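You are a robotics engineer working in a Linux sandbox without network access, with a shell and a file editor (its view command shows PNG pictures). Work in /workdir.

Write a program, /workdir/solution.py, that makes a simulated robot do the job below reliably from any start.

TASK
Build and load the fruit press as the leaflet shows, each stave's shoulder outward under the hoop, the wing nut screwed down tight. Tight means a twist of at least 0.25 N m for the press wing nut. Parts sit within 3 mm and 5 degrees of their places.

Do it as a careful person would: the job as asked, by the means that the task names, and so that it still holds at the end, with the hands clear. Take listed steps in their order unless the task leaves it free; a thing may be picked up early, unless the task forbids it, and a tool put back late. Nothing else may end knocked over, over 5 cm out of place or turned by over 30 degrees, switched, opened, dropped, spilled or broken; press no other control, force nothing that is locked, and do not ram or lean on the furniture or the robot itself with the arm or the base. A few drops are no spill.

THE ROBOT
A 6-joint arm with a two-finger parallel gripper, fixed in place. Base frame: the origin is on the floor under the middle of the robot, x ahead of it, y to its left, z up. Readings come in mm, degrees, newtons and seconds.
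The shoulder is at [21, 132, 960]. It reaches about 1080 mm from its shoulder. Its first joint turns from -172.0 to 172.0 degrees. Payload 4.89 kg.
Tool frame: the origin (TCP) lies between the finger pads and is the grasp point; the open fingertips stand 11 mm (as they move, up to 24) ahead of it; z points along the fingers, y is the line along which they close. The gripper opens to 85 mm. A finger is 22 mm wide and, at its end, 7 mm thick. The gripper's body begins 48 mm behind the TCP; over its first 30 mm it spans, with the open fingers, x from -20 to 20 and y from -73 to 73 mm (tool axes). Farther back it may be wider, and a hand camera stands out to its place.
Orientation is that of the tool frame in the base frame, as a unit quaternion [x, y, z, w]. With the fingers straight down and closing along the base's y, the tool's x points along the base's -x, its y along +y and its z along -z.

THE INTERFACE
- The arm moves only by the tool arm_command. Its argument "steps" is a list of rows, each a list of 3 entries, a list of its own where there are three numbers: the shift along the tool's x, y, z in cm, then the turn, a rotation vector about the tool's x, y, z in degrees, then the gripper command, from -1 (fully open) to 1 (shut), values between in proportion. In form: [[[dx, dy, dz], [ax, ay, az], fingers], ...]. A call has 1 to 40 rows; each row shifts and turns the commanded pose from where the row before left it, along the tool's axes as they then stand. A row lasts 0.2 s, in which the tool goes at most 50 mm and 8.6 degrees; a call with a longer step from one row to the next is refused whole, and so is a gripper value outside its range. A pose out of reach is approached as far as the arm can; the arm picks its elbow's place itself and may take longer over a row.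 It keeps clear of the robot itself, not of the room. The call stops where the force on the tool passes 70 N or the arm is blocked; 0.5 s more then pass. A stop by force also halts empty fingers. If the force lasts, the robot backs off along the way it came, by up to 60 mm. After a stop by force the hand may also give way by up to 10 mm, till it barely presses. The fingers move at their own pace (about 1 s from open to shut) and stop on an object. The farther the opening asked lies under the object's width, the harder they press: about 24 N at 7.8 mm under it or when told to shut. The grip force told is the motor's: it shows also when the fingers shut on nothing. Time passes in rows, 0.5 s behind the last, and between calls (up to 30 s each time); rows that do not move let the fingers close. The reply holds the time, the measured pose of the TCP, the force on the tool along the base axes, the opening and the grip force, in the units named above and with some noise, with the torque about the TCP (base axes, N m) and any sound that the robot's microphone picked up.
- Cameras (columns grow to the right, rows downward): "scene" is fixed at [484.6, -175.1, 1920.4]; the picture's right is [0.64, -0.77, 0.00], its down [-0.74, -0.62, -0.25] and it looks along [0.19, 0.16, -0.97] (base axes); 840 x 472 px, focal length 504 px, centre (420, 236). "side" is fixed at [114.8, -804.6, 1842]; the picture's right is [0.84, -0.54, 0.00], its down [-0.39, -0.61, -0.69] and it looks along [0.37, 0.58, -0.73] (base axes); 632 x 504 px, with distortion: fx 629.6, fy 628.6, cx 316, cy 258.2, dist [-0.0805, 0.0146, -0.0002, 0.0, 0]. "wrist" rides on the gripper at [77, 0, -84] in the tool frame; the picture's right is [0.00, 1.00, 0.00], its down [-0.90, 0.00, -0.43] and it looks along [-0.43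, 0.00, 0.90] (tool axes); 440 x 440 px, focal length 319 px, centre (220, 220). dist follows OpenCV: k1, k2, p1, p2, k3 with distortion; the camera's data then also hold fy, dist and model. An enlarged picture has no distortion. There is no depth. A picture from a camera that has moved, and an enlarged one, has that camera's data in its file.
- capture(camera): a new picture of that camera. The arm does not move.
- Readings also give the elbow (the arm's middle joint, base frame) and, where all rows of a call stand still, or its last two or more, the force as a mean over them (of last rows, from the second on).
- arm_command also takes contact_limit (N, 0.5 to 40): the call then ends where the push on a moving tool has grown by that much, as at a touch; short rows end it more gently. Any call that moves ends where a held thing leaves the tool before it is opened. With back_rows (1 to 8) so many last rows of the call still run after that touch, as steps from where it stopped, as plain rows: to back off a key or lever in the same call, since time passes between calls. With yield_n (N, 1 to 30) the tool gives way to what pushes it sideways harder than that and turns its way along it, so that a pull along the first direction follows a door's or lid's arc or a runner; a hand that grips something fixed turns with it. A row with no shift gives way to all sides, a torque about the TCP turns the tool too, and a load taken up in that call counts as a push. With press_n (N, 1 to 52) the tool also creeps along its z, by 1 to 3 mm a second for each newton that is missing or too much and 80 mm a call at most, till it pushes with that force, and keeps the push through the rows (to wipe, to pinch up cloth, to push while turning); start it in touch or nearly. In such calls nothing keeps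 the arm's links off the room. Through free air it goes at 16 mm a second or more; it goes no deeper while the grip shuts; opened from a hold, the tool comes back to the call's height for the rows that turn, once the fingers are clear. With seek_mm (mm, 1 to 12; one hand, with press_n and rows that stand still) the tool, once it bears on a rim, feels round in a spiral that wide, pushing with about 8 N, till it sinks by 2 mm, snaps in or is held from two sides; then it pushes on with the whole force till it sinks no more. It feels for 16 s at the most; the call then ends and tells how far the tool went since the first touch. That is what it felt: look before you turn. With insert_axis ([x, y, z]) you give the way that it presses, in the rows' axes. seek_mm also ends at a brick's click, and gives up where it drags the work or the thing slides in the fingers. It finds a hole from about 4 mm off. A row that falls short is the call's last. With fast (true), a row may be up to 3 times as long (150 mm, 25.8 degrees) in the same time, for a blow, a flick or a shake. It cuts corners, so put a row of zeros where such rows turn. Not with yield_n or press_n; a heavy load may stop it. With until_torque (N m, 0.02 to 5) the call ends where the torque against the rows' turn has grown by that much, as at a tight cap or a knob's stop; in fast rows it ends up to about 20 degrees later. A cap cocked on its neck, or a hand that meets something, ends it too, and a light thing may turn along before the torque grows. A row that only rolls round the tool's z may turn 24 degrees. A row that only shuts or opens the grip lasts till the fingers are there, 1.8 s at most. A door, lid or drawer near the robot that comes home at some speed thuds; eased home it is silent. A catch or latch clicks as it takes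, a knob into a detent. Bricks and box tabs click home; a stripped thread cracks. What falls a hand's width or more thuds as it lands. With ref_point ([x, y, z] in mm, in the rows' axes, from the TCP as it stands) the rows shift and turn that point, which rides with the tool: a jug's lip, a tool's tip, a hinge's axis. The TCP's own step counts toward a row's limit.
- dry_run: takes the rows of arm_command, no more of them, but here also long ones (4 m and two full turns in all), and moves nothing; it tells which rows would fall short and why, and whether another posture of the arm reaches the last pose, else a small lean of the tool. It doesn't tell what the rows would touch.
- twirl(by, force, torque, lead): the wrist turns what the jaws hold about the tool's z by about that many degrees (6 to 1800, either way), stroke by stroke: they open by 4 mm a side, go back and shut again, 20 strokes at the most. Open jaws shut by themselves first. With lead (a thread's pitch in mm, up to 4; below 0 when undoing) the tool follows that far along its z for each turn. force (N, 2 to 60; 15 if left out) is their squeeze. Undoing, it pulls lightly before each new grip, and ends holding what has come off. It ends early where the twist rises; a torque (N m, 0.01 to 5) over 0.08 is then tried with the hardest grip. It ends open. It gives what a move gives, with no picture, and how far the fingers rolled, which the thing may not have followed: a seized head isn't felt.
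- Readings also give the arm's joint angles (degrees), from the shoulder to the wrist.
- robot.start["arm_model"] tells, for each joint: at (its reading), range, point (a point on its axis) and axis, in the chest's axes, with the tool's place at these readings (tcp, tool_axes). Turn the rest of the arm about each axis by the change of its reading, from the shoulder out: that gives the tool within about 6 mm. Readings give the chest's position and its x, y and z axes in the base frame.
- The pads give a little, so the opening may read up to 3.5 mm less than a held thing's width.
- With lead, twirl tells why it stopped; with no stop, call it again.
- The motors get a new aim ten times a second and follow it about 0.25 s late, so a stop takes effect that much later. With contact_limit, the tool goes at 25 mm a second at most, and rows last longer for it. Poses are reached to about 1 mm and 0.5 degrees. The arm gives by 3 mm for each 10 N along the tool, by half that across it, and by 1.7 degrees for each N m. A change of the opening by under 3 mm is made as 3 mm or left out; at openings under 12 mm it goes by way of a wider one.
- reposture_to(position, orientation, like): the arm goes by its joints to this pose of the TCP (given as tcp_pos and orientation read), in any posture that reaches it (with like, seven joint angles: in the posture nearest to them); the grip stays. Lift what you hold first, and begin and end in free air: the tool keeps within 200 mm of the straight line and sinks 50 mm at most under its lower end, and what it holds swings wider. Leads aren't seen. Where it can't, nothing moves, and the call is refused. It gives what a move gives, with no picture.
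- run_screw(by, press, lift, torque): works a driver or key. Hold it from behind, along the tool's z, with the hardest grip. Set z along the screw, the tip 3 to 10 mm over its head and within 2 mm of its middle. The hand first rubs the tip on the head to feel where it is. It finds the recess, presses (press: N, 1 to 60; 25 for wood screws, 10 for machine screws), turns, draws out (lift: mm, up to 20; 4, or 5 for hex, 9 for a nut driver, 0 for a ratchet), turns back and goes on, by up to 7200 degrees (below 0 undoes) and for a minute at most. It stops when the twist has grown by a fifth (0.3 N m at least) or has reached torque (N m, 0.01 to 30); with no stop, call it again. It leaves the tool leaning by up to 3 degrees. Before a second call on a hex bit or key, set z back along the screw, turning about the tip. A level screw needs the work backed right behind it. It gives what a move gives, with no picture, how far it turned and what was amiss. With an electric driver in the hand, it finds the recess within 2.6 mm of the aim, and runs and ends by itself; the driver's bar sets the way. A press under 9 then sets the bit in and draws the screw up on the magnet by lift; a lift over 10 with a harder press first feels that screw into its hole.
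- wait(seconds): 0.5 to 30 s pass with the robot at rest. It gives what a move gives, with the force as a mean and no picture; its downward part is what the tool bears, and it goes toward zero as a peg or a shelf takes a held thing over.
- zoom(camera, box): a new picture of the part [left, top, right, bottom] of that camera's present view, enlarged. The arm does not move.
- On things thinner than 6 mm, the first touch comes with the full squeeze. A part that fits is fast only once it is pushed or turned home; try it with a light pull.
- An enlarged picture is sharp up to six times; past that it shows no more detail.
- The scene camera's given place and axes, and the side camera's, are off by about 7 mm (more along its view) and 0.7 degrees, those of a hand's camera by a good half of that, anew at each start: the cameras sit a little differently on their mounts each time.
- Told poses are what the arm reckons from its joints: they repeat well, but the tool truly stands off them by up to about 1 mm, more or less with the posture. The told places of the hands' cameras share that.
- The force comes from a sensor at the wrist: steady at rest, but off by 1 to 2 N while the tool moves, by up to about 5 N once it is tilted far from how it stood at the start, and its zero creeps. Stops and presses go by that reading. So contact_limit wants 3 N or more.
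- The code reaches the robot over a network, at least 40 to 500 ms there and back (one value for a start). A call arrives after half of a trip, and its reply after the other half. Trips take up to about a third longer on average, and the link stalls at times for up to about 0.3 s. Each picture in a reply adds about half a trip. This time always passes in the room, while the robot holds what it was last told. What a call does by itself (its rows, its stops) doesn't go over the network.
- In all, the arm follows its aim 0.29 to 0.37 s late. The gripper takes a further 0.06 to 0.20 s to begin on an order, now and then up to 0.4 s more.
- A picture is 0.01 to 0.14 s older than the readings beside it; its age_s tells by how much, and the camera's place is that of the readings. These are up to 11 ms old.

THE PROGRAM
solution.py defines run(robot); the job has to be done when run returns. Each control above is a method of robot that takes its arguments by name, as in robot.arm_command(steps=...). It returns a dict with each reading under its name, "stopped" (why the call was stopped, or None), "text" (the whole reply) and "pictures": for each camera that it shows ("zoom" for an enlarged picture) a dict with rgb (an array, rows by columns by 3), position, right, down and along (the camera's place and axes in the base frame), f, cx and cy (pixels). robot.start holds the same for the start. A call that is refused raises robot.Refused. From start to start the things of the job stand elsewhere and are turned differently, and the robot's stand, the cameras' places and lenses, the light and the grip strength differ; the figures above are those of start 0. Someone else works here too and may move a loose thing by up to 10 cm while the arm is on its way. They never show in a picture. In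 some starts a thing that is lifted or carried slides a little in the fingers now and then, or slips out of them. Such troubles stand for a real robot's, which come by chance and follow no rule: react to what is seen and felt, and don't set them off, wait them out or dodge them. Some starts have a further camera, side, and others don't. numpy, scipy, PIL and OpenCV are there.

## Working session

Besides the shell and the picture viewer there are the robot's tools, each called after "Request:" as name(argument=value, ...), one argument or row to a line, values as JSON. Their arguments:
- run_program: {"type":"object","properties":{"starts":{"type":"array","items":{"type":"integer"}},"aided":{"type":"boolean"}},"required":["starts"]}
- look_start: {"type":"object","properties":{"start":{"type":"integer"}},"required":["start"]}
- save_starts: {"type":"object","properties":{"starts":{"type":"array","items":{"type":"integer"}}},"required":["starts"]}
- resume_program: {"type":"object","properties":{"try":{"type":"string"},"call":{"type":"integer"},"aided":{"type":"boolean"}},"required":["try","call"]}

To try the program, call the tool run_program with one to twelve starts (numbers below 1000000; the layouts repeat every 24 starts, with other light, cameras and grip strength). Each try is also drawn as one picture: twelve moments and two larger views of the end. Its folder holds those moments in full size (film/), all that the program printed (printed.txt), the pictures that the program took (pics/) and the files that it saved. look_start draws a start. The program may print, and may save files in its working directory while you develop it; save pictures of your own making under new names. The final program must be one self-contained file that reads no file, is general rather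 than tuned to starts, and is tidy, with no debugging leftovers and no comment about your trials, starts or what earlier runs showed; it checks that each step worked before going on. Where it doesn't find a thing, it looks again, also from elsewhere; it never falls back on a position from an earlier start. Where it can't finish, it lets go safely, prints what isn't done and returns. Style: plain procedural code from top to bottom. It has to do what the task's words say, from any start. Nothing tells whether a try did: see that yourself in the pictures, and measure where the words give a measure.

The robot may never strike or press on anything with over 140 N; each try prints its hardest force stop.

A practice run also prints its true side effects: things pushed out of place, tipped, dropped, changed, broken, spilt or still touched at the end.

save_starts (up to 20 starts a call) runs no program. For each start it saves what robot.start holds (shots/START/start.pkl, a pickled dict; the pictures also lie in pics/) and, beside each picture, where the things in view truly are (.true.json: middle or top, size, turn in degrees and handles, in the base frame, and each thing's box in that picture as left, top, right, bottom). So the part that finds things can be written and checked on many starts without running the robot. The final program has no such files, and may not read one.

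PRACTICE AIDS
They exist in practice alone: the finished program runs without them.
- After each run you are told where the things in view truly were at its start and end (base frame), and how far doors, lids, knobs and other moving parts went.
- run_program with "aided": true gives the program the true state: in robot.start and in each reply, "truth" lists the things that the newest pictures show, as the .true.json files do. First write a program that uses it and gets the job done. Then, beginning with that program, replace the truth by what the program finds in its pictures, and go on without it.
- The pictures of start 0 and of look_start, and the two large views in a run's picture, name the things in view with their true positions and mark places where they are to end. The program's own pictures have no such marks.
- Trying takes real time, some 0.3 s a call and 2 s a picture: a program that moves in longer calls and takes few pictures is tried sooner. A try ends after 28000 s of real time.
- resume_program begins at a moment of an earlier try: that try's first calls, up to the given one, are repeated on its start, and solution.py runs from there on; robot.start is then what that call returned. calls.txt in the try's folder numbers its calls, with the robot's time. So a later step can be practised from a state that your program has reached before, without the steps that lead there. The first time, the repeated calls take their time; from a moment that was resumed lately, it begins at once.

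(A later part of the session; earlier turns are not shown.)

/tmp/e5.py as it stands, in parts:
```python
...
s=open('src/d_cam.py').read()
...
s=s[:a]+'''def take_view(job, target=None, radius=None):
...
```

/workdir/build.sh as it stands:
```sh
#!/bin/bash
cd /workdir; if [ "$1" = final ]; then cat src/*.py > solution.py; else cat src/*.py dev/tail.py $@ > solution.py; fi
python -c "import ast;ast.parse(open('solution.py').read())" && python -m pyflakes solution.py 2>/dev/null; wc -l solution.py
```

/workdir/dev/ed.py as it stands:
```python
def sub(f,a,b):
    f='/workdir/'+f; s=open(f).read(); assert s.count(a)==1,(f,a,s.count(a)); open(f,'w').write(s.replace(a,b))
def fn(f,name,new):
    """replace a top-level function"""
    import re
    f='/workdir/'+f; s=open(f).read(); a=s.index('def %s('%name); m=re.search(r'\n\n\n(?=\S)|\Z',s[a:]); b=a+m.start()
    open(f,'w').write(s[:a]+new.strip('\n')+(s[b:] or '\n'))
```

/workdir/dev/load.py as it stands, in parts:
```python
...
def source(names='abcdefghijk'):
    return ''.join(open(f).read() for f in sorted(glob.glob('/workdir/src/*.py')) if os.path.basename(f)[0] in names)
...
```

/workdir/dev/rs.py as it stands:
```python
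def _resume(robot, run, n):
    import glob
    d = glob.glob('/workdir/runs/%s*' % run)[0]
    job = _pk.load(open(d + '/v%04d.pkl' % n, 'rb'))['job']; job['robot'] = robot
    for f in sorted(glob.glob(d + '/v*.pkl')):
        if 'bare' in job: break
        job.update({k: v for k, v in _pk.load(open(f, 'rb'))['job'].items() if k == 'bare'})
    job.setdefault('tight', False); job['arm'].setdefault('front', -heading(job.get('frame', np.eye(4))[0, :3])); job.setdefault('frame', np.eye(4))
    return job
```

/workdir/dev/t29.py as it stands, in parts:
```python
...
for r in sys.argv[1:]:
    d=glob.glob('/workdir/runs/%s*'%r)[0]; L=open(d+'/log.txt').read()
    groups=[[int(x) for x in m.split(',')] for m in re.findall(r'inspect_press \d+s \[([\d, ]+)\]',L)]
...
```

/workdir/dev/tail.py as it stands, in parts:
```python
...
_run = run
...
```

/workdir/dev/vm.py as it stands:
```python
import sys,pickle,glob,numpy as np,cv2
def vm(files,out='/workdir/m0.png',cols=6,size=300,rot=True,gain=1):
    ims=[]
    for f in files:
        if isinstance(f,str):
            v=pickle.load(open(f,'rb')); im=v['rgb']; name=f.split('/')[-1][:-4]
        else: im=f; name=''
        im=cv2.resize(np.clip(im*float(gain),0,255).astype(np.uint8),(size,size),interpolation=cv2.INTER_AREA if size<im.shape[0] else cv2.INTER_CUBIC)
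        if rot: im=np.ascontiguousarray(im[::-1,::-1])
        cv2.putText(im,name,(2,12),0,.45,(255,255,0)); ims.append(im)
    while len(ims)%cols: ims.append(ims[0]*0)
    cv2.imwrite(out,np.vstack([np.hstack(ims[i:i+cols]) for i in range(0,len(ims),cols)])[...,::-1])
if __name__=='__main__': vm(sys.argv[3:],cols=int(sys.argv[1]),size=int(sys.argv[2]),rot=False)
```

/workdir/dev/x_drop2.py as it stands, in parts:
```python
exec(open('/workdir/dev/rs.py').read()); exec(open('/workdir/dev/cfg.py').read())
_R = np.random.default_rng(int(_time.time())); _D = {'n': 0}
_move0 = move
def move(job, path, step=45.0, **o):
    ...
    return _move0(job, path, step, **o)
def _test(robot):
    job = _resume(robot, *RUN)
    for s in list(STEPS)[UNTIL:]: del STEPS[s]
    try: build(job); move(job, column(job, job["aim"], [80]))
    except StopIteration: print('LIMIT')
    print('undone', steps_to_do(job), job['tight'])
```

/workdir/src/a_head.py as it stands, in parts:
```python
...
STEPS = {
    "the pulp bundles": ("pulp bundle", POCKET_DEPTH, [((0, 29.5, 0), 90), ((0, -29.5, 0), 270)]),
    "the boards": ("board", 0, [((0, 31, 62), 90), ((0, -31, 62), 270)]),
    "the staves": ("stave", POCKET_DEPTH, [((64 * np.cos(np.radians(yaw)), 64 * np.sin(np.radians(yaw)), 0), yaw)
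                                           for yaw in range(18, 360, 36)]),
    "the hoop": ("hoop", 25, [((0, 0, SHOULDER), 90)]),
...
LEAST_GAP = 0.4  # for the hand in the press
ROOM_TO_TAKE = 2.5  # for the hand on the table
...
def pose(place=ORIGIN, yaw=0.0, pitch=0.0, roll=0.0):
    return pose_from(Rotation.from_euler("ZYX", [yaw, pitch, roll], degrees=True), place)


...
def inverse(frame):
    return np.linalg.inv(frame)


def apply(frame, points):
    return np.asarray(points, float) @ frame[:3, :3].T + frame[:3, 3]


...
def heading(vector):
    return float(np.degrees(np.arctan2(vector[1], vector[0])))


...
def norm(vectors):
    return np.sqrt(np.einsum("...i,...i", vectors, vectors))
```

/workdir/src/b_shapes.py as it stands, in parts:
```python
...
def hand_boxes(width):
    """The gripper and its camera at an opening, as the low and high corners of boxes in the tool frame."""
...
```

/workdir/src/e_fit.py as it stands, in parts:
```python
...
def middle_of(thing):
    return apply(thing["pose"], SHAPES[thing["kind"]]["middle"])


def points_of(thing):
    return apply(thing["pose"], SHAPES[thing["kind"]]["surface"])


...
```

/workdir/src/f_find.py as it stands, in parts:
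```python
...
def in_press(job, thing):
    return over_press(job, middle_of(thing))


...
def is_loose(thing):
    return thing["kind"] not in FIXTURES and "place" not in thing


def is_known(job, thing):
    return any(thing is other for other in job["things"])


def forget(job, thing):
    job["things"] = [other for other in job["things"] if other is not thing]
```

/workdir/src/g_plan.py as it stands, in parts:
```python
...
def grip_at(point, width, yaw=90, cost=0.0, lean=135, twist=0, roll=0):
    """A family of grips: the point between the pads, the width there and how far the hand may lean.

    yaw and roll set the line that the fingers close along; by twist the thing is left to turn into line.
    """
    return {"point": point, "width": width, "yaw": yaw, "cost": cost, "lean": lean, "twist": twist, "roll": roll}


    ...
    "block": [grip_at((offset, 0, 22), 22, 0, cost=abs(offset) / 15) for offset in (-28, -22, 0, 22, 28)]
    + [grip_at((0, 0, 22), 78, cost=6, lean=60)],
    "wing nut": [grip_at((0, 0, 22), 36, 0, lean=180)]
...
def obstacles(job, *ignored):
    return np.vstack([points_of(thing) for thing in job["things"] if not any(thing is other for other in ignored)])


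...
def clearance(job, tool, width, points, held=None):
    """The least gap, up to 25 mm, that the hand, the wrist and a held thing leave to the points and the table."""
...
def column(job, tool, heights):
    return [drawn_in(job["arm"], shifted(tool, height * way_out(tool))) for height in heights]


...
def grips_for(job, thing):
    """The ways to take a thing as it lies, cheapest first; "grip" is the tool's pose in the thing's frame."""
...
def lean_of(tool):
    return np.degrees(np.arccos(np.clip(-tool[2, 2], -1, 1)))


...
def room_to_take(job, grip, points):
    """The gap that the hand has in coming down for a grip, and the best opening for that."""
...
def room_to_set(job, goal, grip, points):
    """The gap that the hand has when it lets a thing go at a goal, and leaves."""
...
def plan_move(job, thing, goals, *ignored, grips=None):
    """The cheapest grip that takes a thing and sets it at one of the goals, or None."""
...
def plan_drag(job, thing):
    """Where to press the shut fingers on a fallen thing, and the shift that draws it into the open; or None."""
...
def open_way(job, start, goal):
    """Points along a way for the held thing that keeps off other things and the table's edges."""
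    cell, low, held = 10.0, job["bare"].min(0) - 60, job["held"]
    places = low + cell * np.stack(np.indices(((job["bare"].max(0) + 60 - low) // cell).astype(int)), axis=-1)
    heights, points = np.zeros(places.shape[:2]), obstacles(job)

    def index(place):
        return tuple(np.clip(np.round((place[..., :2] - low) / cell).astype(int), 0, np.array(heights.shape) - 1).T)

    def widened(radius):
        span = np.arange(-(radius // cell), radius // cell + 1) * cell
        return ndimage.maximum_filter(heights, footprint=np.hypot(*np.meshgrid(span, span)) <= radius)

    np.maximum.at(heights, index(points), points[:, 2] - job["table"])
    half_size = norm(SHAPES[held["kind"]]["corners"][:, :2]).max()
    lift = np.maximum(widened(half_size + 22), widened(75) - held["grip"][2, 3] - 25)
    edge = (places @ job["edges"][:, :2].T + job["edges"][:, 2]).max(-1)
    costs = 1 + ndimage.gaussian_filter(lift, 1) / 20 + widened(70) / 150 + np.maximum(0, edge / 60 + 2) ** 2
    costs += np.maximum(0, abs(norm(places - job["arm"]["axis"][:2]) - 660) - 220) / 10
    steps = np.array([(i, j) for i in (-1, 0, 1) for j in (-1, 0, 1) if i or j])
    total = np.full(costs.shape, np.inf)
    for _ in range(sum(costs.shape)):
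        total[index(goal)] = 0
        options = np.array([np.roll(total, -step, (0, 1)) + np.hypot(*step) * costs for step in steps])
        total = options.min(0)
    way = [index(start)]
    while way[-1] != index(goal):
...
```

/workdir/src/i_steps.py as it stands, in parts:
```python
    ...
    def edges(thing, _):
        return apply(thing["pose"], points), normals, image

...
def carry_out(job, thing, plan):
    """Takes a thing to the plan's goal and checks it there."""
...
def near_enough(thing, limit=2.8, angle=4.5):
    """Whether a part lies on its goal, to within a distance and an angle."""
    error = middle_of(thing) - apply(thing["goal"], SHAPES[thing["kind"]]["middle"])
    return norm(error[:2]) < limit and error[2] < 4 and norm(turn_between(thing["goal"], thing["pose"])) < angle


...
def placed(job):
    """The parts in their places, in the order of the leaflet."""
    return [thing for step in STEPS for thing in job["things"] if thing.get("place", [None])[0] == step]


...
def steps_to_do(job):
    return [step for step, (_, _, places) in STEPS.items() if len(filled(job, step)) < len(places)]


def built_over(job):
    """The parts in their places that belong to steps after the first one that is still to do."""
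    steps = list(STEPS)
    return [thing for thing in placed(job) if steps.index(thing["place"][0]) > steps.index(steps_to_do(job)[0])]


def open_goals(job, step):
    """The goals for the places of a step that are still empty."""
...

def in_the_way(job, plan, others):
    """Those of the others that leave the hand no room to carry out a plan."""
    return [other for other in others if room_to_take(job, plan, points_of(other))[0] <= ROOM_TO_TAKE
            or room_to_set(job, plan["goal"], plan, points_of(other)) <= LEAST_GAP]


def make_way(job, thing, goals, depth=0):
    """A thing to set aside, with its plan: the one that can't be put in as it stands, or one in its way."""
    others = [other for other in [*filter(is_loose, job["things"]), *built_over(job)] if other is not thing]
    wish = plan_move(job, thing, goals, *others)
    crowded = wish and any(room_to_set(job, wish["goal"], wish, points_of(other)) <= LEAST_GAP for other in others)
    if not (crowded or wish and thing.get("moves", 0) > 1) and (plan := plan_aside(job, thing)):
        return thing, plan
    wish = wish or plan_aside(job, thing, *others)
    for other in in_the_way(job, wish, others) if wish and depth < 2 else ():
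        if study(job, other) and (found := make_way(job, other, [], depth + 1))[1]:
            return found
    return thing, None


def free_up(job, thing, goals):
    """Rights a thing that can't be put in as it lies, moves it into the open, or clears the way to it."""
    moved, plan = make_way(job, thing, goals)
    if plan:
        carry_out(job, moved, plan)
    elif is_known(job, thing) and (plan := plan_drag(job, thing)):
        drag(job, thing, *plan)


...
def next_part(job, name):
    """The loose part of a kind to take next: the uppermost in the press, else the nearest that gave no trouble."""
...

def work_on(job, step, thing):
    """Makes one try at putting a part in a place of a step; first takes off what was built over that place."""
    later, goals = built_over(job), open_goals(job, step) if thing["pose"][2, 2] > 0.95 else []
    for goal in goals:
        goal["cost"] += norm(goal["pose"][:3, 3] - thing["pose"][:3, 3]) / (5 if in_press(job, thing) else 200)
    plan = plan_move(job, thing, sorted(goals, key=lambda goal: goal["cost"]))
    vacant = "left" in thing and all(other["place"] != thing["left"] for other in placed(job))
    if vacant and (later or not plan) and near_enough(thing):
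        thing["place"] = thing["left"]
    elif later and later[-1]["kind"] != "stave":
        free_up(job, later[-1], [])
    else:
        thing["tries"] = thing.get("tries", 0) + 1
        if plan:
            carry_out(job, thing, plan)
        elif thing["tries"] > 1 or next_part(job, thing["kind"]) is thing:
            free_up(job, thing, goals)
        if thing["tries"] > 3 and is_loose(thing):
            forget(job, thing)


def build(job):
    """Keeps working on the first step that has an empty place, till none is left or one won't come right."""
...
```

```bash
cd /workdir; ./ll 2
```

```text
== 051_start73
#14 TAKE True block [635.3 -362.5 740.4][0.9 0. 0.1] s0.93 w22 -> 1 w 22.1
#16 !! {'heard': 'thud'} [707.9, -113.5, 944.1] w 32.0
#17 !! INJECT block [-53. -38. 127.] w 0.0
#17 carry False 1.0s [707. -116. 944.]
#32 IP [] 
#42 TAKE True block [560.2 -157.4 740.4][60.1 0. -0.1] s0.87 w22 -> 1 w 22.1
#67 TAKE True block [728.8 -449.1 738.5][6.9 -0.1 -1.] s0.91 w22 -> 0 w 22.1
#78 STEP the lower blocks True
#88 TAKE True block [668.7 -641.3 740.3][-98.7 0. -0.] s0.93 w22 -> 1 w 22.1
#110 TAKE True block [920.7 -203.9 740.3][-19.9 -0. -0.] s0.70 w22 -> 0 w 22.1
#121 STEP the upper blocks True
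#131 TAKE True wing nut [642.3 -269.2 740.3][2. -0. 0.] s0.87 w36 -> 0 w 35.8
#133 !! {'heard': 'thud, thud'} [697.6, -168.2, 958.3] w 45.4
#134 !! {'heard': 'thud'} [697.6, -168.2, 958.2] w 0.0
#134 !! INJECT wing nut [-63. -67. 142.] w 0.0
#134 carry False 0.9s [697. -171. 958.]
#149 IP [] short ['wing nut']
#173 survey 8s short ['wing nut'] ba66 sp0 le67 ra81
#197 survey 8s short ['wing nut'] ba66 sp0 le67 ra81
#205 IP [] short ['wing nut']
#229 survey 8s short ['wing nut'] ba66 sp0 le67 ra81
#237 IP [] short ['wing nut']
#261 survey 8s short ['wing nut'] ba66 sp0 le67 ra81
#269 IP [] short ['wing nut']
#293 survey 8s short ['wing nut'] ba66 sp0 le67 ra81
#301 IP [] short ['wing nut']
#325 survey 8s short ['wing nut'] ba66 sp0 le67 ra81
#331 END cpu 91
== 052_start73
#14 TAKE True block [635.4 -362.6 740.4][1.1 0. 0.1] s0.93 w22 -> 1 w 22.1
#39 TAKE True block [728.7 -449. 738.4][6.9 -0.2 -2.] s0.92 w22 -> 0 w 22.1
#50 STEP the lower blocks True
#60 TAKE True block [669.2 -641.7 740.4][-99. 0. 0.] s0.91 w22 -> 1 w 22.1
#64 !! INJECT block [13. -34. 118.] w 0.0
#64 carry False 1.1s [794. -137. 936.]
#79 IP ['block [14.5 -28.4 98.][179.7 -0. 0.] s0.62'] 
#88 IP ['block [15. -28.2 99.9][-178. 4.4 3.1] s0.85'] 
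#95 TAKE True block [775. -131.4 882.3][-177.7 4.4 3.1] s0.85 w22 -> 1 w 22.1
#116 TAKE True block [921.3 -203.8 738.1][-19.2 0.4 -0.1] s0.82 w22 -> 0 w 22.1
#127 STEP the upper blocks True
#137 TAKE True wing nut [642.2 -269.2 740.3][2.2 -0. 0.1] s0.90 w36 -> 0 w 35.8
#139 !! {'heard': 'thud, thud, thud'} [719.8, -146.3, 960.0] w 45.4
#140 !! INJECT wing nut [-41. -46. 143.] w 0.0
#140 carry False 0.8s [719. -149. 960.]
#155 IP [] short ['wing nut']
#155 CHECK False block [1.9 -2.4 -1.6][-1.9 0.4 0.8] s0.83 
#155 CHECK False block [3.4 -0.6 -1.8][-0.4 -0.3 0.7] s0.72 OLD
#155 CHECK False hoop [2.3 -3.8 -0.][1.1 -0.6 1.5] s0.64 OLD
#179 survey 8s short ['wing nut'] ba66 sp0 le67 ra81 ho57 bl57 bl76
#187 IP ['hoop [4.2 2.1 78.2][91.4 0. 0.] s0.62', 'block [-20.8 3.4 76.][89.1 0. 0.] s0.60', 'block [-1.9 -18.6 96.
#187 make_way 1s block [760. -82. 880.4][0. -0. 0.] s0.50 True
#193 TAKE True block [760. -81.8 880.4][0.1 -0. 0.3] s0.50 w 22.1
#208 IP ['hoop [4.4 2.1 78.2][91.4 0. 0.] s0.61', 'block [-20.2 3.4 74.1][89.4 -0.4 0.4] s0.80', 'block [-1.7 -19.5
#208 make_way 3s block [781. -103. 858.4][90. -0. -0.] s0.50 True
#214 TAKE True block [781.2 -103. 858.4][90. -0. -0.1] s0.50 w 22.
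#215 !! {'heard': 'thud'} [696.7, -353.5, 787.7] w 22.1
#229 IP ['hoop [-2. 2.5 78.1][88.5 0. 0.] s0.60', 'block [-20.3 2.9 74.2][90.4 -0.5 0.4] s0.87'] short ['block', 'w
#231 borne False ho 0.30 pre
#231 TAKE False hoop [758. -100.5 860.4][88.5 -0. 0.] s0.60 w16 -> 0 w 38.1
#239 IP ['hoop [-2.1 2.5 78.2][88.5 0. 0.] s0.59', 'block [-20.3 2.6 74.4][90.4 -0.3 0.7] s0.85'] short ['block', '
#243 TAKE True hoop [758.4 -100.5 860.5][88.7 -0. -0.3] s0.59 w16 -> 0 w 16.0
#252 STEP the hoop True
#260 IP ['block [-20.3 2.7 74.1][90.4 -0.1 0.5] s0.86'] short ['block', 'wing nut']
#260 make_way 7s block [739.7 -100.3 856.5][90.4 -0.2 0.5] s0.86 False
#269 IP ['block [-20.3 2.7 74.2][90.4 -0.2 0.6] s0.85'] short ['block', 'wing nut']
#269 make_way 7s block [739.8 -100.3 856.5][90.4 -0.2 0.5] s0.85 False
#278 IP ['block [-20.3 2.8 74.3][90.4 -0.3 0.6] s0.85'] short ['block', 'wing nut']
#278 make_way 6s block [739.7 -100.2 856.6][90.4 -0.4 0.6] s0.85 False
#287 IP ['block [-20.2 2.8 74.2][90.5 -0.2 0.6] s0.86'] short ['block', 'wing nut']
#287 make_way 7s block [739.8 -100.2 856.5][90.5 -0.2 0.6] s0.86 False
#297 TAKE True block [819.9 -307.8 740.3][0.2 -0. -0.1] s0.84 w22 -> 0 w 22.1
#318 TAKE True block [684.1 -387. 740.3][-0.4 0. 0.3] s0.87 w22 -> 1 w 22.1
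#320 carry False 1.0s [739. -77. 915.]
#324 carry False 0.8s [739. -77. 915.]
```

```bash
cd /workdir/dev; cat > t30.py <<'EOF'
from load import *
exec(source()); G=globals(); exec(open('rs.py').read().replace('_pk','pickle'))
np.set_printoptions(suppress=True,precision=1,linewidth=200)
job=_resume(None,sys.argv[1],int(sys.argv[2])); P=inverse(job['press'])
for b in [t for t in job['things'] if is_loose(t) and in_press(job,t)]:
    print(b['kind'],(P@b['pose'])[:3,3],heading((P@b['pose'])[:3,0]))
    pts=obstacles(job,b); out=[]
    for g in grips_for(job,b):
        r,o=room_to_take(job,g,pts)
        lim=min(((clearance(job,g['tool'],o,points_of(t)),t['kind']) for t in job['things'] if t is not b))
        inner=min((clearance(job,g['tool']@pose((0,0,-d)),o,pts),) for d in (4,))
        out.append((round(r,1),o,g['grip'][:3,3].round().tolist(),round(lean_of(g['tool'])),round(lim[0],1),lim[1],round(inner[0],1)))
    for o in sorted(out,reverse=True)[:8]: print(*o)
EOF
python t30.py 052_start73 269
```

```text
block [-20.3   2.7  74.1] 90.4231446636511
0.0 85.0 [0.0, 2.0, 24.0] 44 0.0 stave 0.0
0.0 85.0 [0.0, 2.0, 24.0] 44 0.0 stave 0.0
0.0 85.0 [0.0, 2.0, 23.0] 59 0.0 hoop 0.0
0.0 85.0 [0.0, 2.0, 23.0] 59 0.0 hoop 0.0
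0.0 85.0 [0.0, 1.0, 25.0] 14 0.0 stave 0.0
0.0 85.0 [0.0, 1.0, 25.0] 14 0.0 stave 0.0
0.0 85.0 [0.0, 1.0, 24.0] 29 0.0 stave 0.0
0.0 85.0 [0.0, 1.0, 24.0] 29 0.0 stave 0.0
```

```bash
cd /workdir/dev; cat > t31.py <<'EOF'
from load import *
exec(source()); G=globals(); exec(open('rs.py').read().replace('_pk','pickle'))
np.set_printoptions(suppress=True,precision=1,linewidth=200)
job=_resume(None,sys.argv[1],int(sys.argv[2])); P=inverse(job['press'])
b=[t for t in job['things'] if is_loose(t) and in_press(job,t)][0]
def sd(tool,w,pts):
    B=hand_boxes(w); l=apply(inverse(tool),pts); q=np.maximum(B[:,:1]-l,l-B[:,1:])
    return (norm(np.maximum(q,0))+np.minimum(q.max(2),0)).min(1)
for fr in (b['pose'],b['goal']):
  b['pose']=fr; print()
  for g in grips_for(job,b):
    if g['width']<30 and lean_of(g['tool'])<20 and g['tool'][0,0]*0+g['grip'][1,1]>0:
        print(g['grip'][:3,3].round(),round(lean_of(g['tool'])),*['%s %.1f(%d)'%(k,d.min(),d.argmin()) for k in ('spindle','stave','hoop') for d in [sd(g['tool'],28,np.vstack([points_of(t) for t in job['things'] if t['kind']==k]))]])
EOF
python t31.py 052_start73 269
```

```text
[ 0.  0. 35.] 1 spindle -12.0(6) stave 7.3(1) hoop 18.2(1)
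[ 3.  0. 35.] 15 spindle -9.8(7) stave 6.6(1) hoop 17.9(1)
[-3.  0. 35.] 15 spindle -10.4(6) stave 7.5(1) hoop 18.9(1)
[-22.   0.  35.] 1 spindle -7.2(7) stave 2.4(1) hoop 11.4(1)
[22.  0. 35.] 1 spindle -1.8(7) stave 1.6(1) hoop 8.0(1)
[-28.   0.  35.] 1 spindle -1.2(7) stave 1.1(1) hoop 8.8(1)
[28.  0. 35.] 1 spindle 4.2(7) stave -2.7(1) hoop 4.5(1)
[-19.   0.  35.] 15 spindle -10.1(6) stave 2.8(1) hoop 12.5(1)
[25.  0. 35.] 15 spindle 4.5(4) stave 0.0(1) hoop 7.6(1)
[-25.  -0.  35.] 15 spindle -0.5(4) stave 2.1(1) hoop 11.0(1)
[19.  0. 35.] 15 spindle -9.8(7) stave 1.6(1) hoop 9.5(1)
[-25.   0.  35.] 15 spindle -9.7(7) stave 1.9(1) hoop 10.3(1)
[31.  0. 35.] 15 spindle 10.5(4) stave -2.7(1) hoop 3.9(1)
[-31.   0.  35.] 15 spindle 4.8(4) stave -1.0(1) hoop 7.8(1)
[25.  0. 35.] 15 spindle -6.9(7) stave -2.4(1) hoop 6.6(1)

[-0.  0. 35.] 0 spindle -13.6(6) stave 7.4(1) hoop 18.1(1)
[ 3.  0. 35.] 15 spindle -10.5(6) stave 6.7(1) hoop 17.9(1)
[-3.  0. 35.] 15 spindle -10.5(6) stave 6.7(1) hoop 17.8(1)
[-22.   0.  35.] 0 spindle -4.5(7) stave 0.9(1) hoop 9.6(1)
[22.  0. 35.] 0 spindle -4.5(7) stave 0.9(1) hoop 9.5(1)
[-28.   0.  35.] 0 spindle 1.5(7) stave -1.3(1) hoop 7.6(1)
[28.  0. 35.] 0 spindle 1.5(7) stave -1.3(1) hoop 6.2(1)
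[-19.   0.  35.] 15 spindle -9.9(7) stave 0.9(1) hoop 11.2(1)
[25.  0. 35.] 15 spindle 1.8(4) stave 0.9(1) hoop 8.8(1)
[-25.   0.  35.] 15 spindle 1.8(4) stave 0.9(1) hoop 9.0(1)
[19.  0. 35.] 15 spindle -9.8(7) stave 0.9(1) hoop 11.2(1)
[-25.   0.  35.] 15 spindle -9.0(7) stave -0.4(1) hoop 9.4(0)
[31.  0. 35.] 15 spindle 7.7(4) stave -3.0(1) hoop 5.2(1)
[-31.   0.  35.] 15 spindle 7.7(4) stave -3.0(1) hoop 6.0(1)
[25.  0. 35.] 15 spindle -9.0(7) stave -0.4(1) hoop 8.4(1)
```

```bash
cd /workdir; cat > /tmp/e1.py <<'EOF'
import sys; sys.path.insert(0,'dev')
from ed import *
F='src/i_steps.py'
fn(F,'in_the_way','''
def movable(job, thing):
    """The other parts that may be moved for a thing's sake."""
    return [other for other in [*filter(is_loose, job["things"]), *built_over(job)] if other is not thing]


def lying_over(job, thing, goal=None):
    """The uppermost movable part that lies on a thing in the press, or in its place at a goal; or None."""
    level = goal["pose"][2, 3] if goal else middle_of(thing)[2] + 5
    outline_points = KDTree(points_of(dict(thing, pose=goal["pose"]) if goal else thing)[:, :2])
    above = [other for other in movable(job, thing) if in_press(job, other) and middle_of(other)[2] > level
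             and np.sum(outline_points.query(points_of(other)[:, :2])[0] < 1.5) > 8]
    return max(above, key=lambda other: middle_of(other)[2], default=None)


def in_the_way(job, plan, others):
    """Those of the others that leave the hand no room to carry out a plan."""
    return [other for other in others if room_to_take(job, plan, points_of(other))[0] <= ROOM_TO_TAKE
            or room_to_set(job, plan["goal"], plan, points_of(other)) <= LEAST_GAP]
''')
sub(F,'''    others = [other for other in [*filter(is_loose, job["things"]), *built_over(job)] if other is not thing]
    wish''','''    if upper := lying_over(job, thing):
        return make_way(job, upper, [], depth)
    others = movable(job, thing)
    wish''')
sub(F,'''    elif is_known(job, thing) and (plan := plan_drag(job, thing)):''','''    elif is_known(job, thing) and not in_press(job, thing) and (plan := plan_drag(job, thing)):''')
fn(F,'work_on','''
def work_on(job, step, thing):
    """Makes one try at putting a part in a place of a step, or at clearing the way for that."""
    goals = open_goals(job, step) if thing["pose"][2, 2] > 0.95 else []
    for goal in goals:
        goal["cost"] += norm(goal["pose"][:3, 3] - thing["pose"][:3, 3]) / (5 if in_press(job, thing) else 200)
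    free = sorted((goal for goal in goals if not lying_over(job, thing, goal)), key=lambda goal: goal["cost"])
    plan = not lying_over(job, thing) and plan_move(job, thing, free)
    vacant = "left" in thing and all(other["place"] != thing["left"] for other in placed(job))
    thing["tries"] = thing.get("tries", 0) + 1
    if vacant and (built_over(job) or not plan) and near_enough(thing, 2.8 if thing["tries"] < 6 else 3.6):
        thing["place"] = thing["left"]
    elif plan:
        carry_out(job, thing, plan)
    elif goals and not free and not in_press(job, thing):
        free_up(job, lying_over(job, thing, goals[0]), [])
    elif thing["tries"] > 1 or next_part(job, thing["kind"]) is thing:
        free_up(job, thing, free)
    if is_loose(thing) and thing["tries"] > 3 and not (in_press(job, thing) and thing["score"] > 0.7):
        forget(job, thing)
''')
sub('src/g_plan.py','''    + [grip_at((0, 0, 22), 78, cost=6, lean=60)],''','''    + [grip_at((side * offset, 0, 22), 22, 0, cost=5, lean=15) for side in (-1, 1) for offset in (16, 18, 20, 24, 26)]
    + [grip_at((0, 0, 22), 78, cost=6, lean=60)],''')
sub('src/g_plan.py','''    costs = 1 + ndimage.gaussian_filter(lift, 1) / 20 + widened(70) / 150 + np.maximum(0, edge / 60 + 2) ** 2
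''','''    costs = 1 + ndimage.gaussian_filter(lift, 1) / 20 * np.maximum(1, 6 + edge / 50)
    costs += widened(70) / 150 + np.maximum(0, edge / 60 + 2) ** 2
''')
sub('src/g_plan.py','''"""Points along a way for the held thing that keeps off other things and the table's edges."""''','''"""Points along a way for the held thing that keeps off other things, and off the table's edges where it is high."""''')
EOF
python /tmp/e1.py; awk 'length>120' src/*.py; cd dev; cat > t32.py <<'EOF'
from load import *
exec(source()); G=globals(); exec(open('rs.py').read().replace('_pk','pickle'))
np.set_printoptions(suppress=True,precision=0,linewidth=200)
import re
for r in sys.argv[1:]:
    d=glob.glob('/workdir/runs/%s*'%r)[0]; L=open(d+'/log.txt').read()
    m=re.findall(r'#(\d+) t\d+ +held wi',L)
    if not m: continue
    job=_resume(None,r,int(m[-1])); p=job['press'][:3,3]; t=re.findall(r'TAKE True wing nut \[([^\]]*)\]',L)[-1]; s=np.array(t.split(),float)
    e=job['edges']; w=open_way(job,s,p)-p[:2]; k=np.argmax(norm(w)<90)
    print(r,'edge',-(e[:,:2]@p[:2]+e[:,2]).max().round(),'from',s[:2]-p[:2],'rim',w[k],'len',norm(np.diff(w,axis=0)).sum().round())
EOF
python t32.py $(cd ../runs; ls -d 046* 048*)
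```

```text
046_start55 edge 220.0 from [-105. -166.] rim [ 60. -55.] len 469.0
046_start56 edge 220.0 from [ -93. -124.] rim [ 60. -55.] len 498.0
046_start57 edge 220.0 from [ -50. -162.] rim [ 60. -55.] len 425.0
046_start58 edge 220.0 from [-160. -143.] rim [ 60. -55.] len 522.0
046_start59 edge 220.0 from [-141. -226.] rim [ 60. -55.] len 494.0
046_start60 edge 220.0 from [ -32. -154.] rim [ 60. -55.] len 413.0
046_start61 edge 220.0 from [-105. -127.] rim [ 60. -55.] len 505.0
046_start63 edge 220.0 from [-142.  -63.] rim [ 60. -55.] len 590.0
048_start73 edge 220.0 from [-118. -166.] rim [ 60. -55.] len 480.0
048_start75 edge 220.0 from [-197. -125.] rim [ 60. -55.] len 569.0
048_start76 edge 220.0 from [ -69. -199.] rim [ 59. -55.] len 368.0
048_start77 edge 220.0 from [-131. -183.] rim [ 60. -55.] len 474.0
048_start78 edge 220.0 from [  20. -205.] rim [ 60. -55.] len 304.0
048_start79 edge 220.0 from [-105. -166.] rim [ 60. -55.] len 469.0
```

```bash
cd /workdir; sed -i 's|np.maximum(1, 6 + edge / 50)|np.maximum(1, 6 + edge / 42)|' src/g_plan.py; sed -i 's|"""Points along a way for the held thing that keeps off other things, and off the table.s edges where it is high."""|"""Points along a way for the held thing that keeps off other things and, the more when high, the table'"'"'s edges."""|' src/g_plan.py; awk 'length>120' src/*.py; cd dev; python t32.py $(cd ../runs; ls -d 048*); python mock.py 30 | cut -c1-400
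```

```text
048_start73 edge 220.0 from [-118. -166.] rim [  0. -85.] len 318.0
048_start75 edge 220.0 from [-197. -125.] rim [  0. -85.] len 411.0
048_start76 edge 220.0 from [ -69. -199.] rim [  0. -85.] len 256.0
048_start77 edge 220.0 from [-131. -183.] rim [  0. -85.] len 322.0
048_start78 edge 220.0 from [  20. -205.] rim [  0. -85.] len 210.0
048_start79 edge 220.0 from [-105. -166.] rim [  0. -85.] len 311.0
30 [] 63s rows 2582 {'look': 25.0, 'go': 25.0, 'down': 7.8, 'leave': 0.4} [] 
    pu(118/200 r40 g2) pu(73/87 r41 g2) bo(114/200 r44 g2) bo(76/187 r55 g2) wi*ASIDE*(11/12 r15 g10) st(65/70 r30 g13) st(41/117 r37 g17) st(7/70 r28 g16) st(26/69 r23 g17) st(7/69 r47 g14) st(47/70 r24 g17) st(44/69 r41 g17) st(7/69 r42 g17) st(7/70 r37 g17) st(7/69 r48 g17) ho(119/200 r38 g12) bl(142/200 r38 g2) bl(151/200 r36 g2) bl(69/166 r37 g3) bl(109/200 r47 g3) wi(160/200 r36 g12)
```

```bash
cd /workdir; python - <<'EOF'
s=open('dev/x_drop2.py').read()
s=s[:s.index('def _test')]+'''_sv = survey
def survey(job, *a):
    _D['sv'] = _D.get('sv', 0) + 1
    if _D['sv'] > 4: raise StopIteration
    return _sv(job, *a)
def _test(robot):
    try:
        if not RUN: return _run(robot)
        job = _resume(robot, *RUN)
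        for s in list(STEPS)[UNTIL:]: del STEPS[s]
        build(job); move(job, column(job, job["aim"], [80]))
        print('undone', steps_to_do(job), job['tight'])
    except StopIteration: print('LIMIT')
'''
s=s.replace("int(_time.time())","_time.time_ns()")
open('dev/x_drop2.py','w').write(s)
EOF
cat > dev/cfg.py <<'EOF'
RUN = None; LIMIT = 950; MOST = 3; PROB = {'pulp bundle': 0.17, 'board': 0.22, 'stave': 0.05, 'hoop': 0.35, 'block': 0.2, 'wing nut': 0.5}; RAD = {'stave': 110, 'hoop': 130}
EOF
./build.sh dev/x_drop2.py
```

```text
2109 solution.py
```

Request:
run_program(
  starts=[80,81,82,83,84,85,86,87],
  aided=true,
)

```text
start 80: the program ran to its end; ended at 796 s after 352 calls; force stops 0; side effects: none; picture: runs/053_start80/film.png
truly, at the start (base frame, mm): oak stave middle [606.0, 322.0, 792.0], turned 74.0 degrees; oak stave middle [591.0, 142.0, 792.0], turned 156.0 degrees; oak stave middle [838.0, 28.0, 792.0], turned 179.0 degrees; oak stave middle [609.0, 59.0, 792.0], turned -22.0 degrees; oak stave middle [951.0, -82.0, 792.0], turned 116.0 degrees; oak stave middle [1013.0, 248.0, 792.0], turned 17.0 degrees; oak stave middle [608.0, 259.0, 792.0], turned 78.0 degrees; oak stave middle [739.0, 37.0, 792.0], turned -12.0 degrees; oak stave middle [861.0, 368.0, 792.0], turned -151.0 degrees; oak stave middle [777.0, -254.0, 792.0], turned 33.0 degrees; pulp bundle middle [926.0, 17.0, 771.0], turned 173.0 degrees; half-moon board middle [945.0, 184.0, 747.0], turned 3.0 degrees; pulp bundle middle [699.0, 94.0, 771.0], turned -93.0 degrees; half-moon board middle [678.0, 356.0, 747.0], turned 163.0 degrees; press block middle [914.0, -146.0, 751.0], turned 166.0 degrees; press block middle [663.0, -360.0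, 751.0], turned -32.0 degrees
truly, at the end (base frame, mm): oak stave middle [606.0, 322.0, 792.0], turned 74.0 degrees; oak stave middle [591.0, 142.0, 792.0], turned 156.0 degrees; oak stave middle [838.0, 28.0, 792.0], turned 179.0 degrees; oak stave middle [609.0, 59.0, 792.0], turned -22.0 degrees; oak stave middle [951.0, -82.0, 792.0], turned 116.0 degrees; oak stave middle [1013.0, 248.0, 792.0], turned 17.0 degrees; oak stave middle [608.0, 259.0, 792.0], turned 78.0 degrees; oak stave middle [739.0, 37.0, 792.0], turned -12.0 degrees; oak stave middle [861.0, 368.0, 792.0], turned -151.0 degrees; oak stave middle [777.0, -254.0, 792.0], turned 33.0 degrees; pulp bundle middle [760.0, -71.0, 813.0], turned 90.0 degrees; half-moon board middle [945.0, 184.0, 747.0], turned 3.0 degrees; pulp bundle middle [760.0, -130.0, 813.0], turned -90.0 degrees; half-moon board middle [678.0, 356.0, 747.0], turned 163.0 degrees; press block middle [914.0, -146.0, 751.0], turned 166.0 degrees; press block middle [663.0, -360.0, 751.0], turned -32.0 degrees
LIMIT

start 81: the program ran to its end; ended at 2622 s after 955 calls; force stops 2, the hardest at 97 N; side effects: none; picture: runs/053_start81/film.png
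truly, at the start (base frame, mm): oak stave middle [889.0, 62.0, 792.0], turned -167.0 degrees; oak stave middle [921.0, 443.0, 792.0], turned 165.0 degrees; oak stave middle [642.0, 364.0, 792.0], turned -138.0 degrees; oak stave middle [801.0, 57.0, 792.0], turned -98.0 degrees; oak stave middle [833.0, 432.0, 792.0], turned -79.0 degrees; oak stave middle [918.0, 155.0, 792.0], turned -52.0 degrees; oak stave middle [743.0, 87.0, 792.0], turned -52.0 degrees; oak stave middle [921.0, 300.0, 792.0], turned -136.0 degrees; oak stave middle [609.0, -69.0, 792.0], turned -94.0 degrees; oak stave middle [907.0, 19.0, 792.0], turned 71.0 degrees; pulp bundle middle [629.0, 89.0, 771.0], turned -7.0 degrees; half-moon board middle [647.0, 287.0, 747.0], turned -73.0 degrees; pulp bundle middle [621.0, 190.0, 771.0], turned -85.0 degrees; half-moon board middle [715.0, 445.0, 747.0], turned 99.0 degrees; press block middle [847.0, -200.0, 751.0], turned 120.0 degrees; press block middle [586.0, -203.0, 751.0], turned -113.0 degrees
truly, at the end (base frame, mm): oak stave middle [723.0, 1.0, 834.0], turned 126.0 degrees; oak stave middle [844.0, 76.0, 793.0], turned 11.0 degrees; oak stave middle [798.0, 2.0, 834.0], turned 54.0 degrees; oak stave middle [821.0, -69.0, 834.0], turned -18.0 degrees; oak stave middle [770.0, -296.0, 793.0], turned 180.0 degrees; oak stave middle [760.0, 14.0, 834.0], turned 90.0 degrees; oak stave middle [680.0, 140.0, 793.0], turned 0.0 degrees; oak stave middle [798.0, -102.0, 834.0], turned -54.0 degrees; oak stave middle [699.0, -70.0, 834.0], turned -162.0 degrees; oak stave middle [699.0, -30.0, 834.0], turned 162.0 degrees; pulp bundle middle [761.0, -21.0, 813.0], turned 89.0 degrees; half-moon board middle [758.0, -19.0, 851.0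], turned 87.0 degrees; pulp bundle middle [760.0, -81.0, 813.0], turned -91.0 degrees; half-moon board middle [760.0, -82.0, 851.0], turned -89.0 degrees; press block middle [847.0, -200.0, 751.0], turned 120.0 degrees; press block middle [586.0, -203.0, 751.0], turned -113.0 degrees
LIMIT

start 82: the program ran to its end; ended at 2429 s after 880 calls; force stops 0; side effects: none; picture: runs/053_start82/film.png
truly, at the start (base frame, mm): oak stave middle [846.0, 494.0, 792.0], turned 25.0 degrees; oak stave middle [893.0, 431.0, 792.0], turned -163.0 degrees; oak stave middle [801.0, 211.0, 792.0], turned -21.0 degrees; oak stave middle [792.0, 495.0, 792.0], turned 99.0 degrees; oak stave middle [769.0, 148.0, 792.0], turned -13.0 degrees; oak stave middle [770.0, 450.0, 792.0], turned -153.0 degrees; oak stave middle [789.0, 390.0, 792.0], turned 57.0 degrees; oak stave middle [789.0, 279.0, 792.0], turned 107.0 degrees; oak stave middle [1004.0, 394.0, 792.0], turned 157.0 degrees; oak stave middle [962.0, 296.0, 792.0], turned -178.0 degrees; pulp bundle middle [669.0, 28.0, 771.0], turned -2.0 degrees; half-moon board middle [701.0, 339.0, 747.0], turned 81.0 degrees; pulp bundle middle [713.0, 226.0, 771.0], turned 12.0 degrees; half-moon board middle [666.0, 464.0, 747.0], turned 120.0 degrees; press block middle [752.0, -179.0, 751.0], turned 99.0 degrees; press block middle [941.0, -93.0, 751.0], turned 177.0 degrees
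truly, at the end (base frame, mm): oak stave middle [772.0, -52.0, 835.0], turned -126.0 degrees; oak stave middle [749.0, -20.0, 834.0], turned -161.0 degrees; oak stave middle [848.0, 52.0, 834.0], turned 54.0 degrees; oak stave middle [848.0, -51.0, 834.0], turned -54.0 degrees; oak stave middle [810.0, 64.0, 834.0], turned 90.0 degrees; oak stave middle [750.0, 20.0, 834.0], turned 162.0 degrees; oak stave middle [871.0, -20.0, 834.0], turned -18.0 degrees; oak stave middle [871.0, 20.0, 835.0], turned 18.0 degrees; oak stave middle [773.0, 52.0, 834.0], turned 126.0 degrees; oak stave middle [810.0, -64.0, 834.0], turned -90.0 degrees; pulp bundle middle [811.0, 30.0, 813.0], turned 89.0 degrees; half-moon board middle [811.0, 31.0, 851.0], turned 89.0 degrees; pulp bundle middle [810.0, -29.0, 813.0], turned -91.0 degrees; half-moon board middle [810.0, -31.0, 851.0], turned -90.0 degrees; press block middle [791.0, 0.0, 869.0], turned 88.0 degrees; press block middle [941.0, -93.0, 751.0], turned 177.0 degrees
Not done: the lower blocks, the upper blocks, the wing nut, tightening the nut.

start 83: the program ran to its end; ended at 2578 s after 951 calls; force stops 0; side effects: none; picture: runs/053_start83/film.png
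truly, at the start (base frame, mm): oak stave middle [822.0, 157.0, 792.0], turned 35.0 degrees; oak stave middle [580.0, 243.0, 792.0], turned -22.0 degrees; oak stave middle [883.0, 60.0, 792.0], turned 121.0 degrees; oak stave middle [960.0, 394.0, 792.0], turned -173.0 degrees; oak stave middle [625.0, -120.0, 792.0], turned 88.0 degrees; oak stave middle [660.0, 478.0, 792.0], turned 115.0 degrees; oak stave middle [947.0, 89.0, 792.0], turned -52.0 degrees; oak stave middle [729.0, 488.0, 792.0], turned -30.0 degrees; oak stave middle [731.0, 373.0, 792.0], turned -23.0 degrees; oak stave middle [751.0, 136.0, 792.0], turned -122.0 degrees; pulp bundle middle [617.0, 81.0, 771.0], turned -123.0 degrees; half-moon board middle [690.0, 305.0, 747.0], turned -81.0 degrees; pulp bundle middle [678.0, 207.0, 771.0], turned -117.0 degrees; half-moon board middle [645.0, 377.0, 747.0], turned -92.0 degrees; press block middle [944.0, -32.0, 751.0], turned -148.0 degrees; press block middle [637.0, -376.0, 751.0], turned 108.0 degrees
truly, at the end (base frame, mm): oak stave middle [700.0, -20.0, 834.0], turned -162.0 degrees; oak stave middle [821.0, -20.0, 834.0], turned -18.0 degrees; oak stave middle [798.0, 52.0, 834.0], turned 54.0 degrees; oak stave middle [760.0, -64.0, 834.0], turned -90.0 degrees; oak stave middle [821.0, 19.0, 834.0], turned 18.0 degrees; oak stave middle [760.0, 64.0, 835.0], turned 90.0 degrees; oak stave middle [723.0, -52.0, 834.0], turned -126.0 degrees; oak stave middle [723.0, 52.0, 834.0], turned 126.0 degrees; oak stave middle [797.0, -51.0, 835.0], turned -54.0 degrees; oak stave middle [699.0, 20.0, 835.0], turned 162.0 degrees; pulp bundle middle [760.0, -30.0, 813.0], turned -91.0 degrees; half-moon board middle [761.0, -32.0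, 851.0], turned -90.0 degrees; pulp bundle middle [760.0, 30.0, 813.0], turned 91.0 degrees; half-moon board middle [760.0, 31.0, 851.0], turned 91.0 degrees; press block middle [790.0, -3.0, 869.0], turned -102.0 degrees; press block middle [740.0, 0.0, 869.0], turned 90.0 degrees
LIMIT

start 84: the program ran to its end; ended at 1994 s after 746 calls; force stops 0; side effects: none; picture: runs/053_start84/film.png
truly, at the start (base frame, mm): oak stave middle [928.0, 227.0, 792.0], turned -127.0 degrees; oak stave middle [637.0, 289.0, 792.0], turned -16.0 degrees; oak stave middle [787.0, 370.0, 792.0], turned -173.0 degrees; oak stave middle [868.0, 30.0, 792.0], turned -77.0 degrees; oak stave middle [558.0, -254.0, 792.0], turned 155.0 degrees; oak stave middle [875.0, 306.0, 792.0], turned -113.0 degrees; oak stave middle [846.0, -80.0, 792.0], turned -17.0 degrees; oak stave middle [780.0, -54.0, 792.0], turned 104.0 degrees; oak stave middle [850.0, 217.0, 792.0], turned 34.0 degrees; oak stave middle [820.0, 282.0, 792.0], turned 32.0 degrees; pulp bundle middle [582.0, -74.0, 771.0], turned -152.0 degrees; half-moon board middle [650.0, 193.0, 747.0], turned 69.0 degrees; pulp bundle middle [641.0, 53.0, 771.0], turned 60.0 degrees; half-moon board middle [625.0, 368.0, 747.0], turned 66.0 degrees; press block middle [707.0, -571.0, 751.0], turned 171.0 degrees; press block middle [596.0, -660.0, 751.0], turned -148.0 degrees
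truly, at the end (base frame, mm): oak stave middle [649.0, -130.0, 834.0], turned 162.0 degrees; oak stave middle [770.0, -170.0, 834.0], turned -18.0 degrees; oak stave middle [672.0, -202.0, 835.0], turned -125.0 degrees; oak stave middle [747.0, -98.0, 835.0], turned 54.0 degrees; oak stave middle [673.0, -98.0, 834.0], turned 126.0 degrees; oak stave middle [649.0, -170.0, 834.0], turned -162.0 degrees; oak stave middle [710.0, -214.0, 834.0], turned -90.0 degrees; oak stave middle [710.0, -86.0, 834.0], turned 90.0 degrees; oak stave middle [771.0, -131.0, 834.0], turned 18.0 degrees; oak stave middle [747.0, -202.0, 834.0], turned -54.0 degrees; pulp bundle middle [710.0, -122.0, 813.0], turned 89.0 degrees; half-moon board middle [709.0, -120.0, 851.0], turned 89.0 degrees; pulp bundle middle [710.0, -180.0, 813.0], turned -90.0 degrees; half-moon board middle [709.0, -183.0, 851.0], turned -90.0 degrees; press block middle [710.0, -129.0, 891.0], turned 180.0 degrees; press block middle [709.0, -172.0, 891.0], turned 180.0 degrees
The press is built and loaded, and its nut is tight.

start 85: the program ran to its end; ended at 1414 s after 557 calls; force stops 0; side effects: none; picture: runs/053_start85/film.png
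truly, at the start (base frame, mm): oak stave middle [817.0, 291.0, 792.0], turned 15.0 degrees; oak stave middle [626.0, 423.0, 792.0], turned -109.0 degrees; oak stave middle [827.0, -102.0, 792.0], turned -122.0 degrees; oak stave middle [785.0, -2.0, 792.0], turned 117.0 degrees; oak stave middle [839.0, -14.0, 792.0], turned -173.0 degrees; oak stave middle [821.0, 68.0, 792.0], turned -172.0 degrees; oak stave middle [847.0, 214.0, 792.0], turned 115.0 degrees; oak stave middle [482.0, 296.0, 792.0], turned 8.0 degrees; oak stave middle [693.0, 359.0, 792.0], turned 74.0 degrees; oak stave middle [723.0, 26.0, 792.0], turned 69.0 degrees; pulp bundle middle [474.0, 180.0, 771.0], turned -174.0 degrees; half-moon board middle [590.0, 205.0, 747.0], turned -70.0 degrees; pulp bundle middle [588.0, 43.0, 771.0], turned -140.0 degrees; half-moon board middle [565.0, 314.0, 747.0], turned -80.0 degrees; press block middle [716.0, -261.0, 751.0], turned -90.0 degrees; press block middle [522.0, -445.0, 751.0], turned -98.0 degrees
truly, at the end (base frame, mm): oak stave middle [817.0, 291.0, 792.0], turned 15.0 degrees; oak stave middle [626.0, 423.0, 792.0], turned -109.0 degrees; oak stave middle [827.0, -102.0, 792.0], turned -122.0 degrees; oak stave middle [785.0, -2.0, 792.0], turned 117.0 degrees; oak stave middle [839.0, -14.0, 792.0], turned -173.0 degrees; oak stave middle [821.0, 68.0, 792.0], turned -172.0 degrees; oak stave middle [847.0, 214.0, 792.0], turned 115.0 degrees; oak stave middle [482.0, 296.0, 792.0], turned 8.0 degrees; oak stave middle [693.0, 359.0, 792.0], turned 74.0 degrees; oak stave middle [723.0, 26.0, 792.0], turned 69.0 degrees; pulp bundle middle [660.0, -130.0, 813.0], turned -91.0 degrees; half-moon board middle [661.0, -134.0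, 851.0], turned -89.0 degrees; pulp bundle middle [659.0, -70.0, 813.0], turned 91.0 degrees; half-moon board middle [574.0, 126.0, 747.0], turned 134.0 degrees; press block middle [716.0, -261.0, 751.0], turned -90.0 degrees; press block middle [522.0, -445.0, 751.0], turned -98.0 degrees
Not done: the boards, the staves, the hoop, the lower blocks, the upper blocks, the wing nut, tightening the nut.

start 86: the program ran to its end; ended at 2443 s after 857 calls; force stops 0; side effects: none; picture: runs/053_start86/film.png
truly, at the start (base frame, mm): oak stave middle [655.0, -631.0, 792.0], turned 122.0 degrees; oak stave middle [326.0, -340.0, 792.0], turned 164.0 degrees; oak stave middle [329.0, -477.0, 792.0], turned 167.0 degrees; oak stave middle [148.0, -593.0, 792.0], turned 74.0 degrees; oak stave middle [509.0, -323.0, 792.0], turned -109.0 degrees; oak stave middle [593.0, -567.0, 792.0], turned -48.0 degrees; oak stave middle [514.0, -716.0, 792.0], turned -79.0 degrees; oak stave middle [413.0, -705.0, 792.0], turned 23.0 degrees; oak stave middle [677.0, -485.0, 792.0], turned -15.0 degrees; oak stave middle [374.0, -520.0, 792.0], turned -25.0 degrees; pulp bundle middle [453.0, -658.0, 771.0], turned -139.0 degrees; half-moon board middle [453.0, -355.0, 747.0], turned -126.0 degrees; pulp bundle middle [398.0, -408.0, 771.0], turned 51.0 degrees; half-moon board middle [496.0, -219.0, 747.0], turned -57.0 degrees; press block middle [-83.0, -797.0, 751.0], turned -58.0 degrees; press block middle [-165.0, -920.0, 751.0], turned 48.0 degrees
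truly, at the end (base frame, mm): oak stave middle [233.0, -614.0, 834.0], turned 152.0 degrees; oak stave middle [261.0, -586.0, 834.0], turned 117.0 degrees; oak stave middle [300.0, -580.0, 835.0], turned 81.0 degrees; oak stave middle [335.0, -598.0, 835.0], turned 45.0 degrees; oak stave middle [227.0, -654.0, 834.0], turned -171.0 degrees; oak stave middle [281.0, -706.0, 835.0], turned -99.0 degrees; oak stave middle [319.0, -700.0, 834.0], turned -64.0 degrees; oak stave middle [353.0, -633.0, 834.0], turned 9.0 degrees; oak stave middle [245.0, -688.0, 834.0], turned -135.0 degrees; oak stave middle [348.0, -672.0, 834.0], turned -27.0 degrees; pulp bundle middle [312.0, -623.0, 813.0], turned 45.0 degrees; half-moon board middle [311.0, -621.0, 851.0], turned 43.0 degrees; pulp bundle middle [270.0, -664.0, 813.0], turned -136.0 degrees; half-moon board middle [270.0, -664.0, 851.0], turned -136.0 degrees; press block middle [305.0, -657.0, 869.0], turned 45.0 degrees; press block middle [306.0, -630.0, 891.0], turned 134.0 degrees
The press is built and loaded, and its nut is tight.

start 87: the program ran to its end; ended at 2248 s after 951 calls; force stops 0; side effects: none; picture: runs/053_start87/film.png
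truly, at the start (base frame, mm): oak stave middle [856.0, 77.0, 792.0], turned 98.0 degrees; oak stave middle [658.0, 91.0, 792.0], turned -111.0 degrees; oak stave middle [806.0, 247.0, 792.0], turned -35.0 degrees; oak stave middle [1006.0, -16.0, 792.0], turned -26.0 degrees; oak stave middle [640.0, 279.0, 792.0], turned -158.0 degrees; oak stave middle [812.0, 397.0, 792.0], turned 28.0 degrees; oak stave middle [660.0, 418.0, 792.0], turned 147.0 degrees; oak stave middle [797.0, 196.0, 792.0], turned 84.0 degrees; oak stave middle [726.0, 429.0, 792.0], turned -151.0 degrees; oak stave middle [945.0, -87.0, 792.0], turned -121.0 degrees; pulp bundle middle [754.0, 123.0, 771.0], turned -96.0 degrees; half-moon board middle [723.0, 271.0, 747.0], turned -90.0 degrees; pulp bundle middle [715.0, 193.0, 771.0], turned -95.0 degrees; half-moon board middle [728.0, 340.0, 747.0], turned -83.0 degrees; press block middle [738.0, -421.0, 751.0], turned 123.0 degrees; press block middle [794.0, -226.0, 751.0], turned -173.0 degrees
truly, at the end (base frame, mm): oak stave middle [810.0, 14.0, 834.0], turned 90.0 degrees; oak stave middle [772.0, 2.0, 835.0], turned 126.0 degrees; oak stave middle [847.0, -102.0, 834.0], turned -54.0 degrees; oak stave middle [871.0, -31.0, 834.0], turned 18.0 degrees; oak stave middle [749.0, -31.0, 834.0], turned 162.0 degrees; oak stave middle [810.0, -114.0, 834.0], turned -90.0 degrees; oak stave middle [772.0, -101.0, 834.0], turned -126.0 degrees; oak stave middle [870.0, -70.0, 834.0], turned -18.0 degrees; oak stave middle [749.0, -70.0, 834.0], turned -162.0 degrees; oak stave middle [847.0, 2.0, 834.0], turned 54.0 degrees; pulp bundle middle [811.0, -20.0, 813.0], turned 91.0 degrees; half-moon board middle [809.0, -81.0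, 851.0], turned -90.0 degrees; pulp bundle middle [810.0, -80.0, 813.0], turned -90.0 degrees; half-moon board middle [809.0, -19.0, 851.0], turned 90.0 degrees; press block middle [814.0, -69.0, 891.0], turned 180.0 degrees; press block middle [788.0, -49.0, 869.0], turned -91.0 degrees
LIMIT
```

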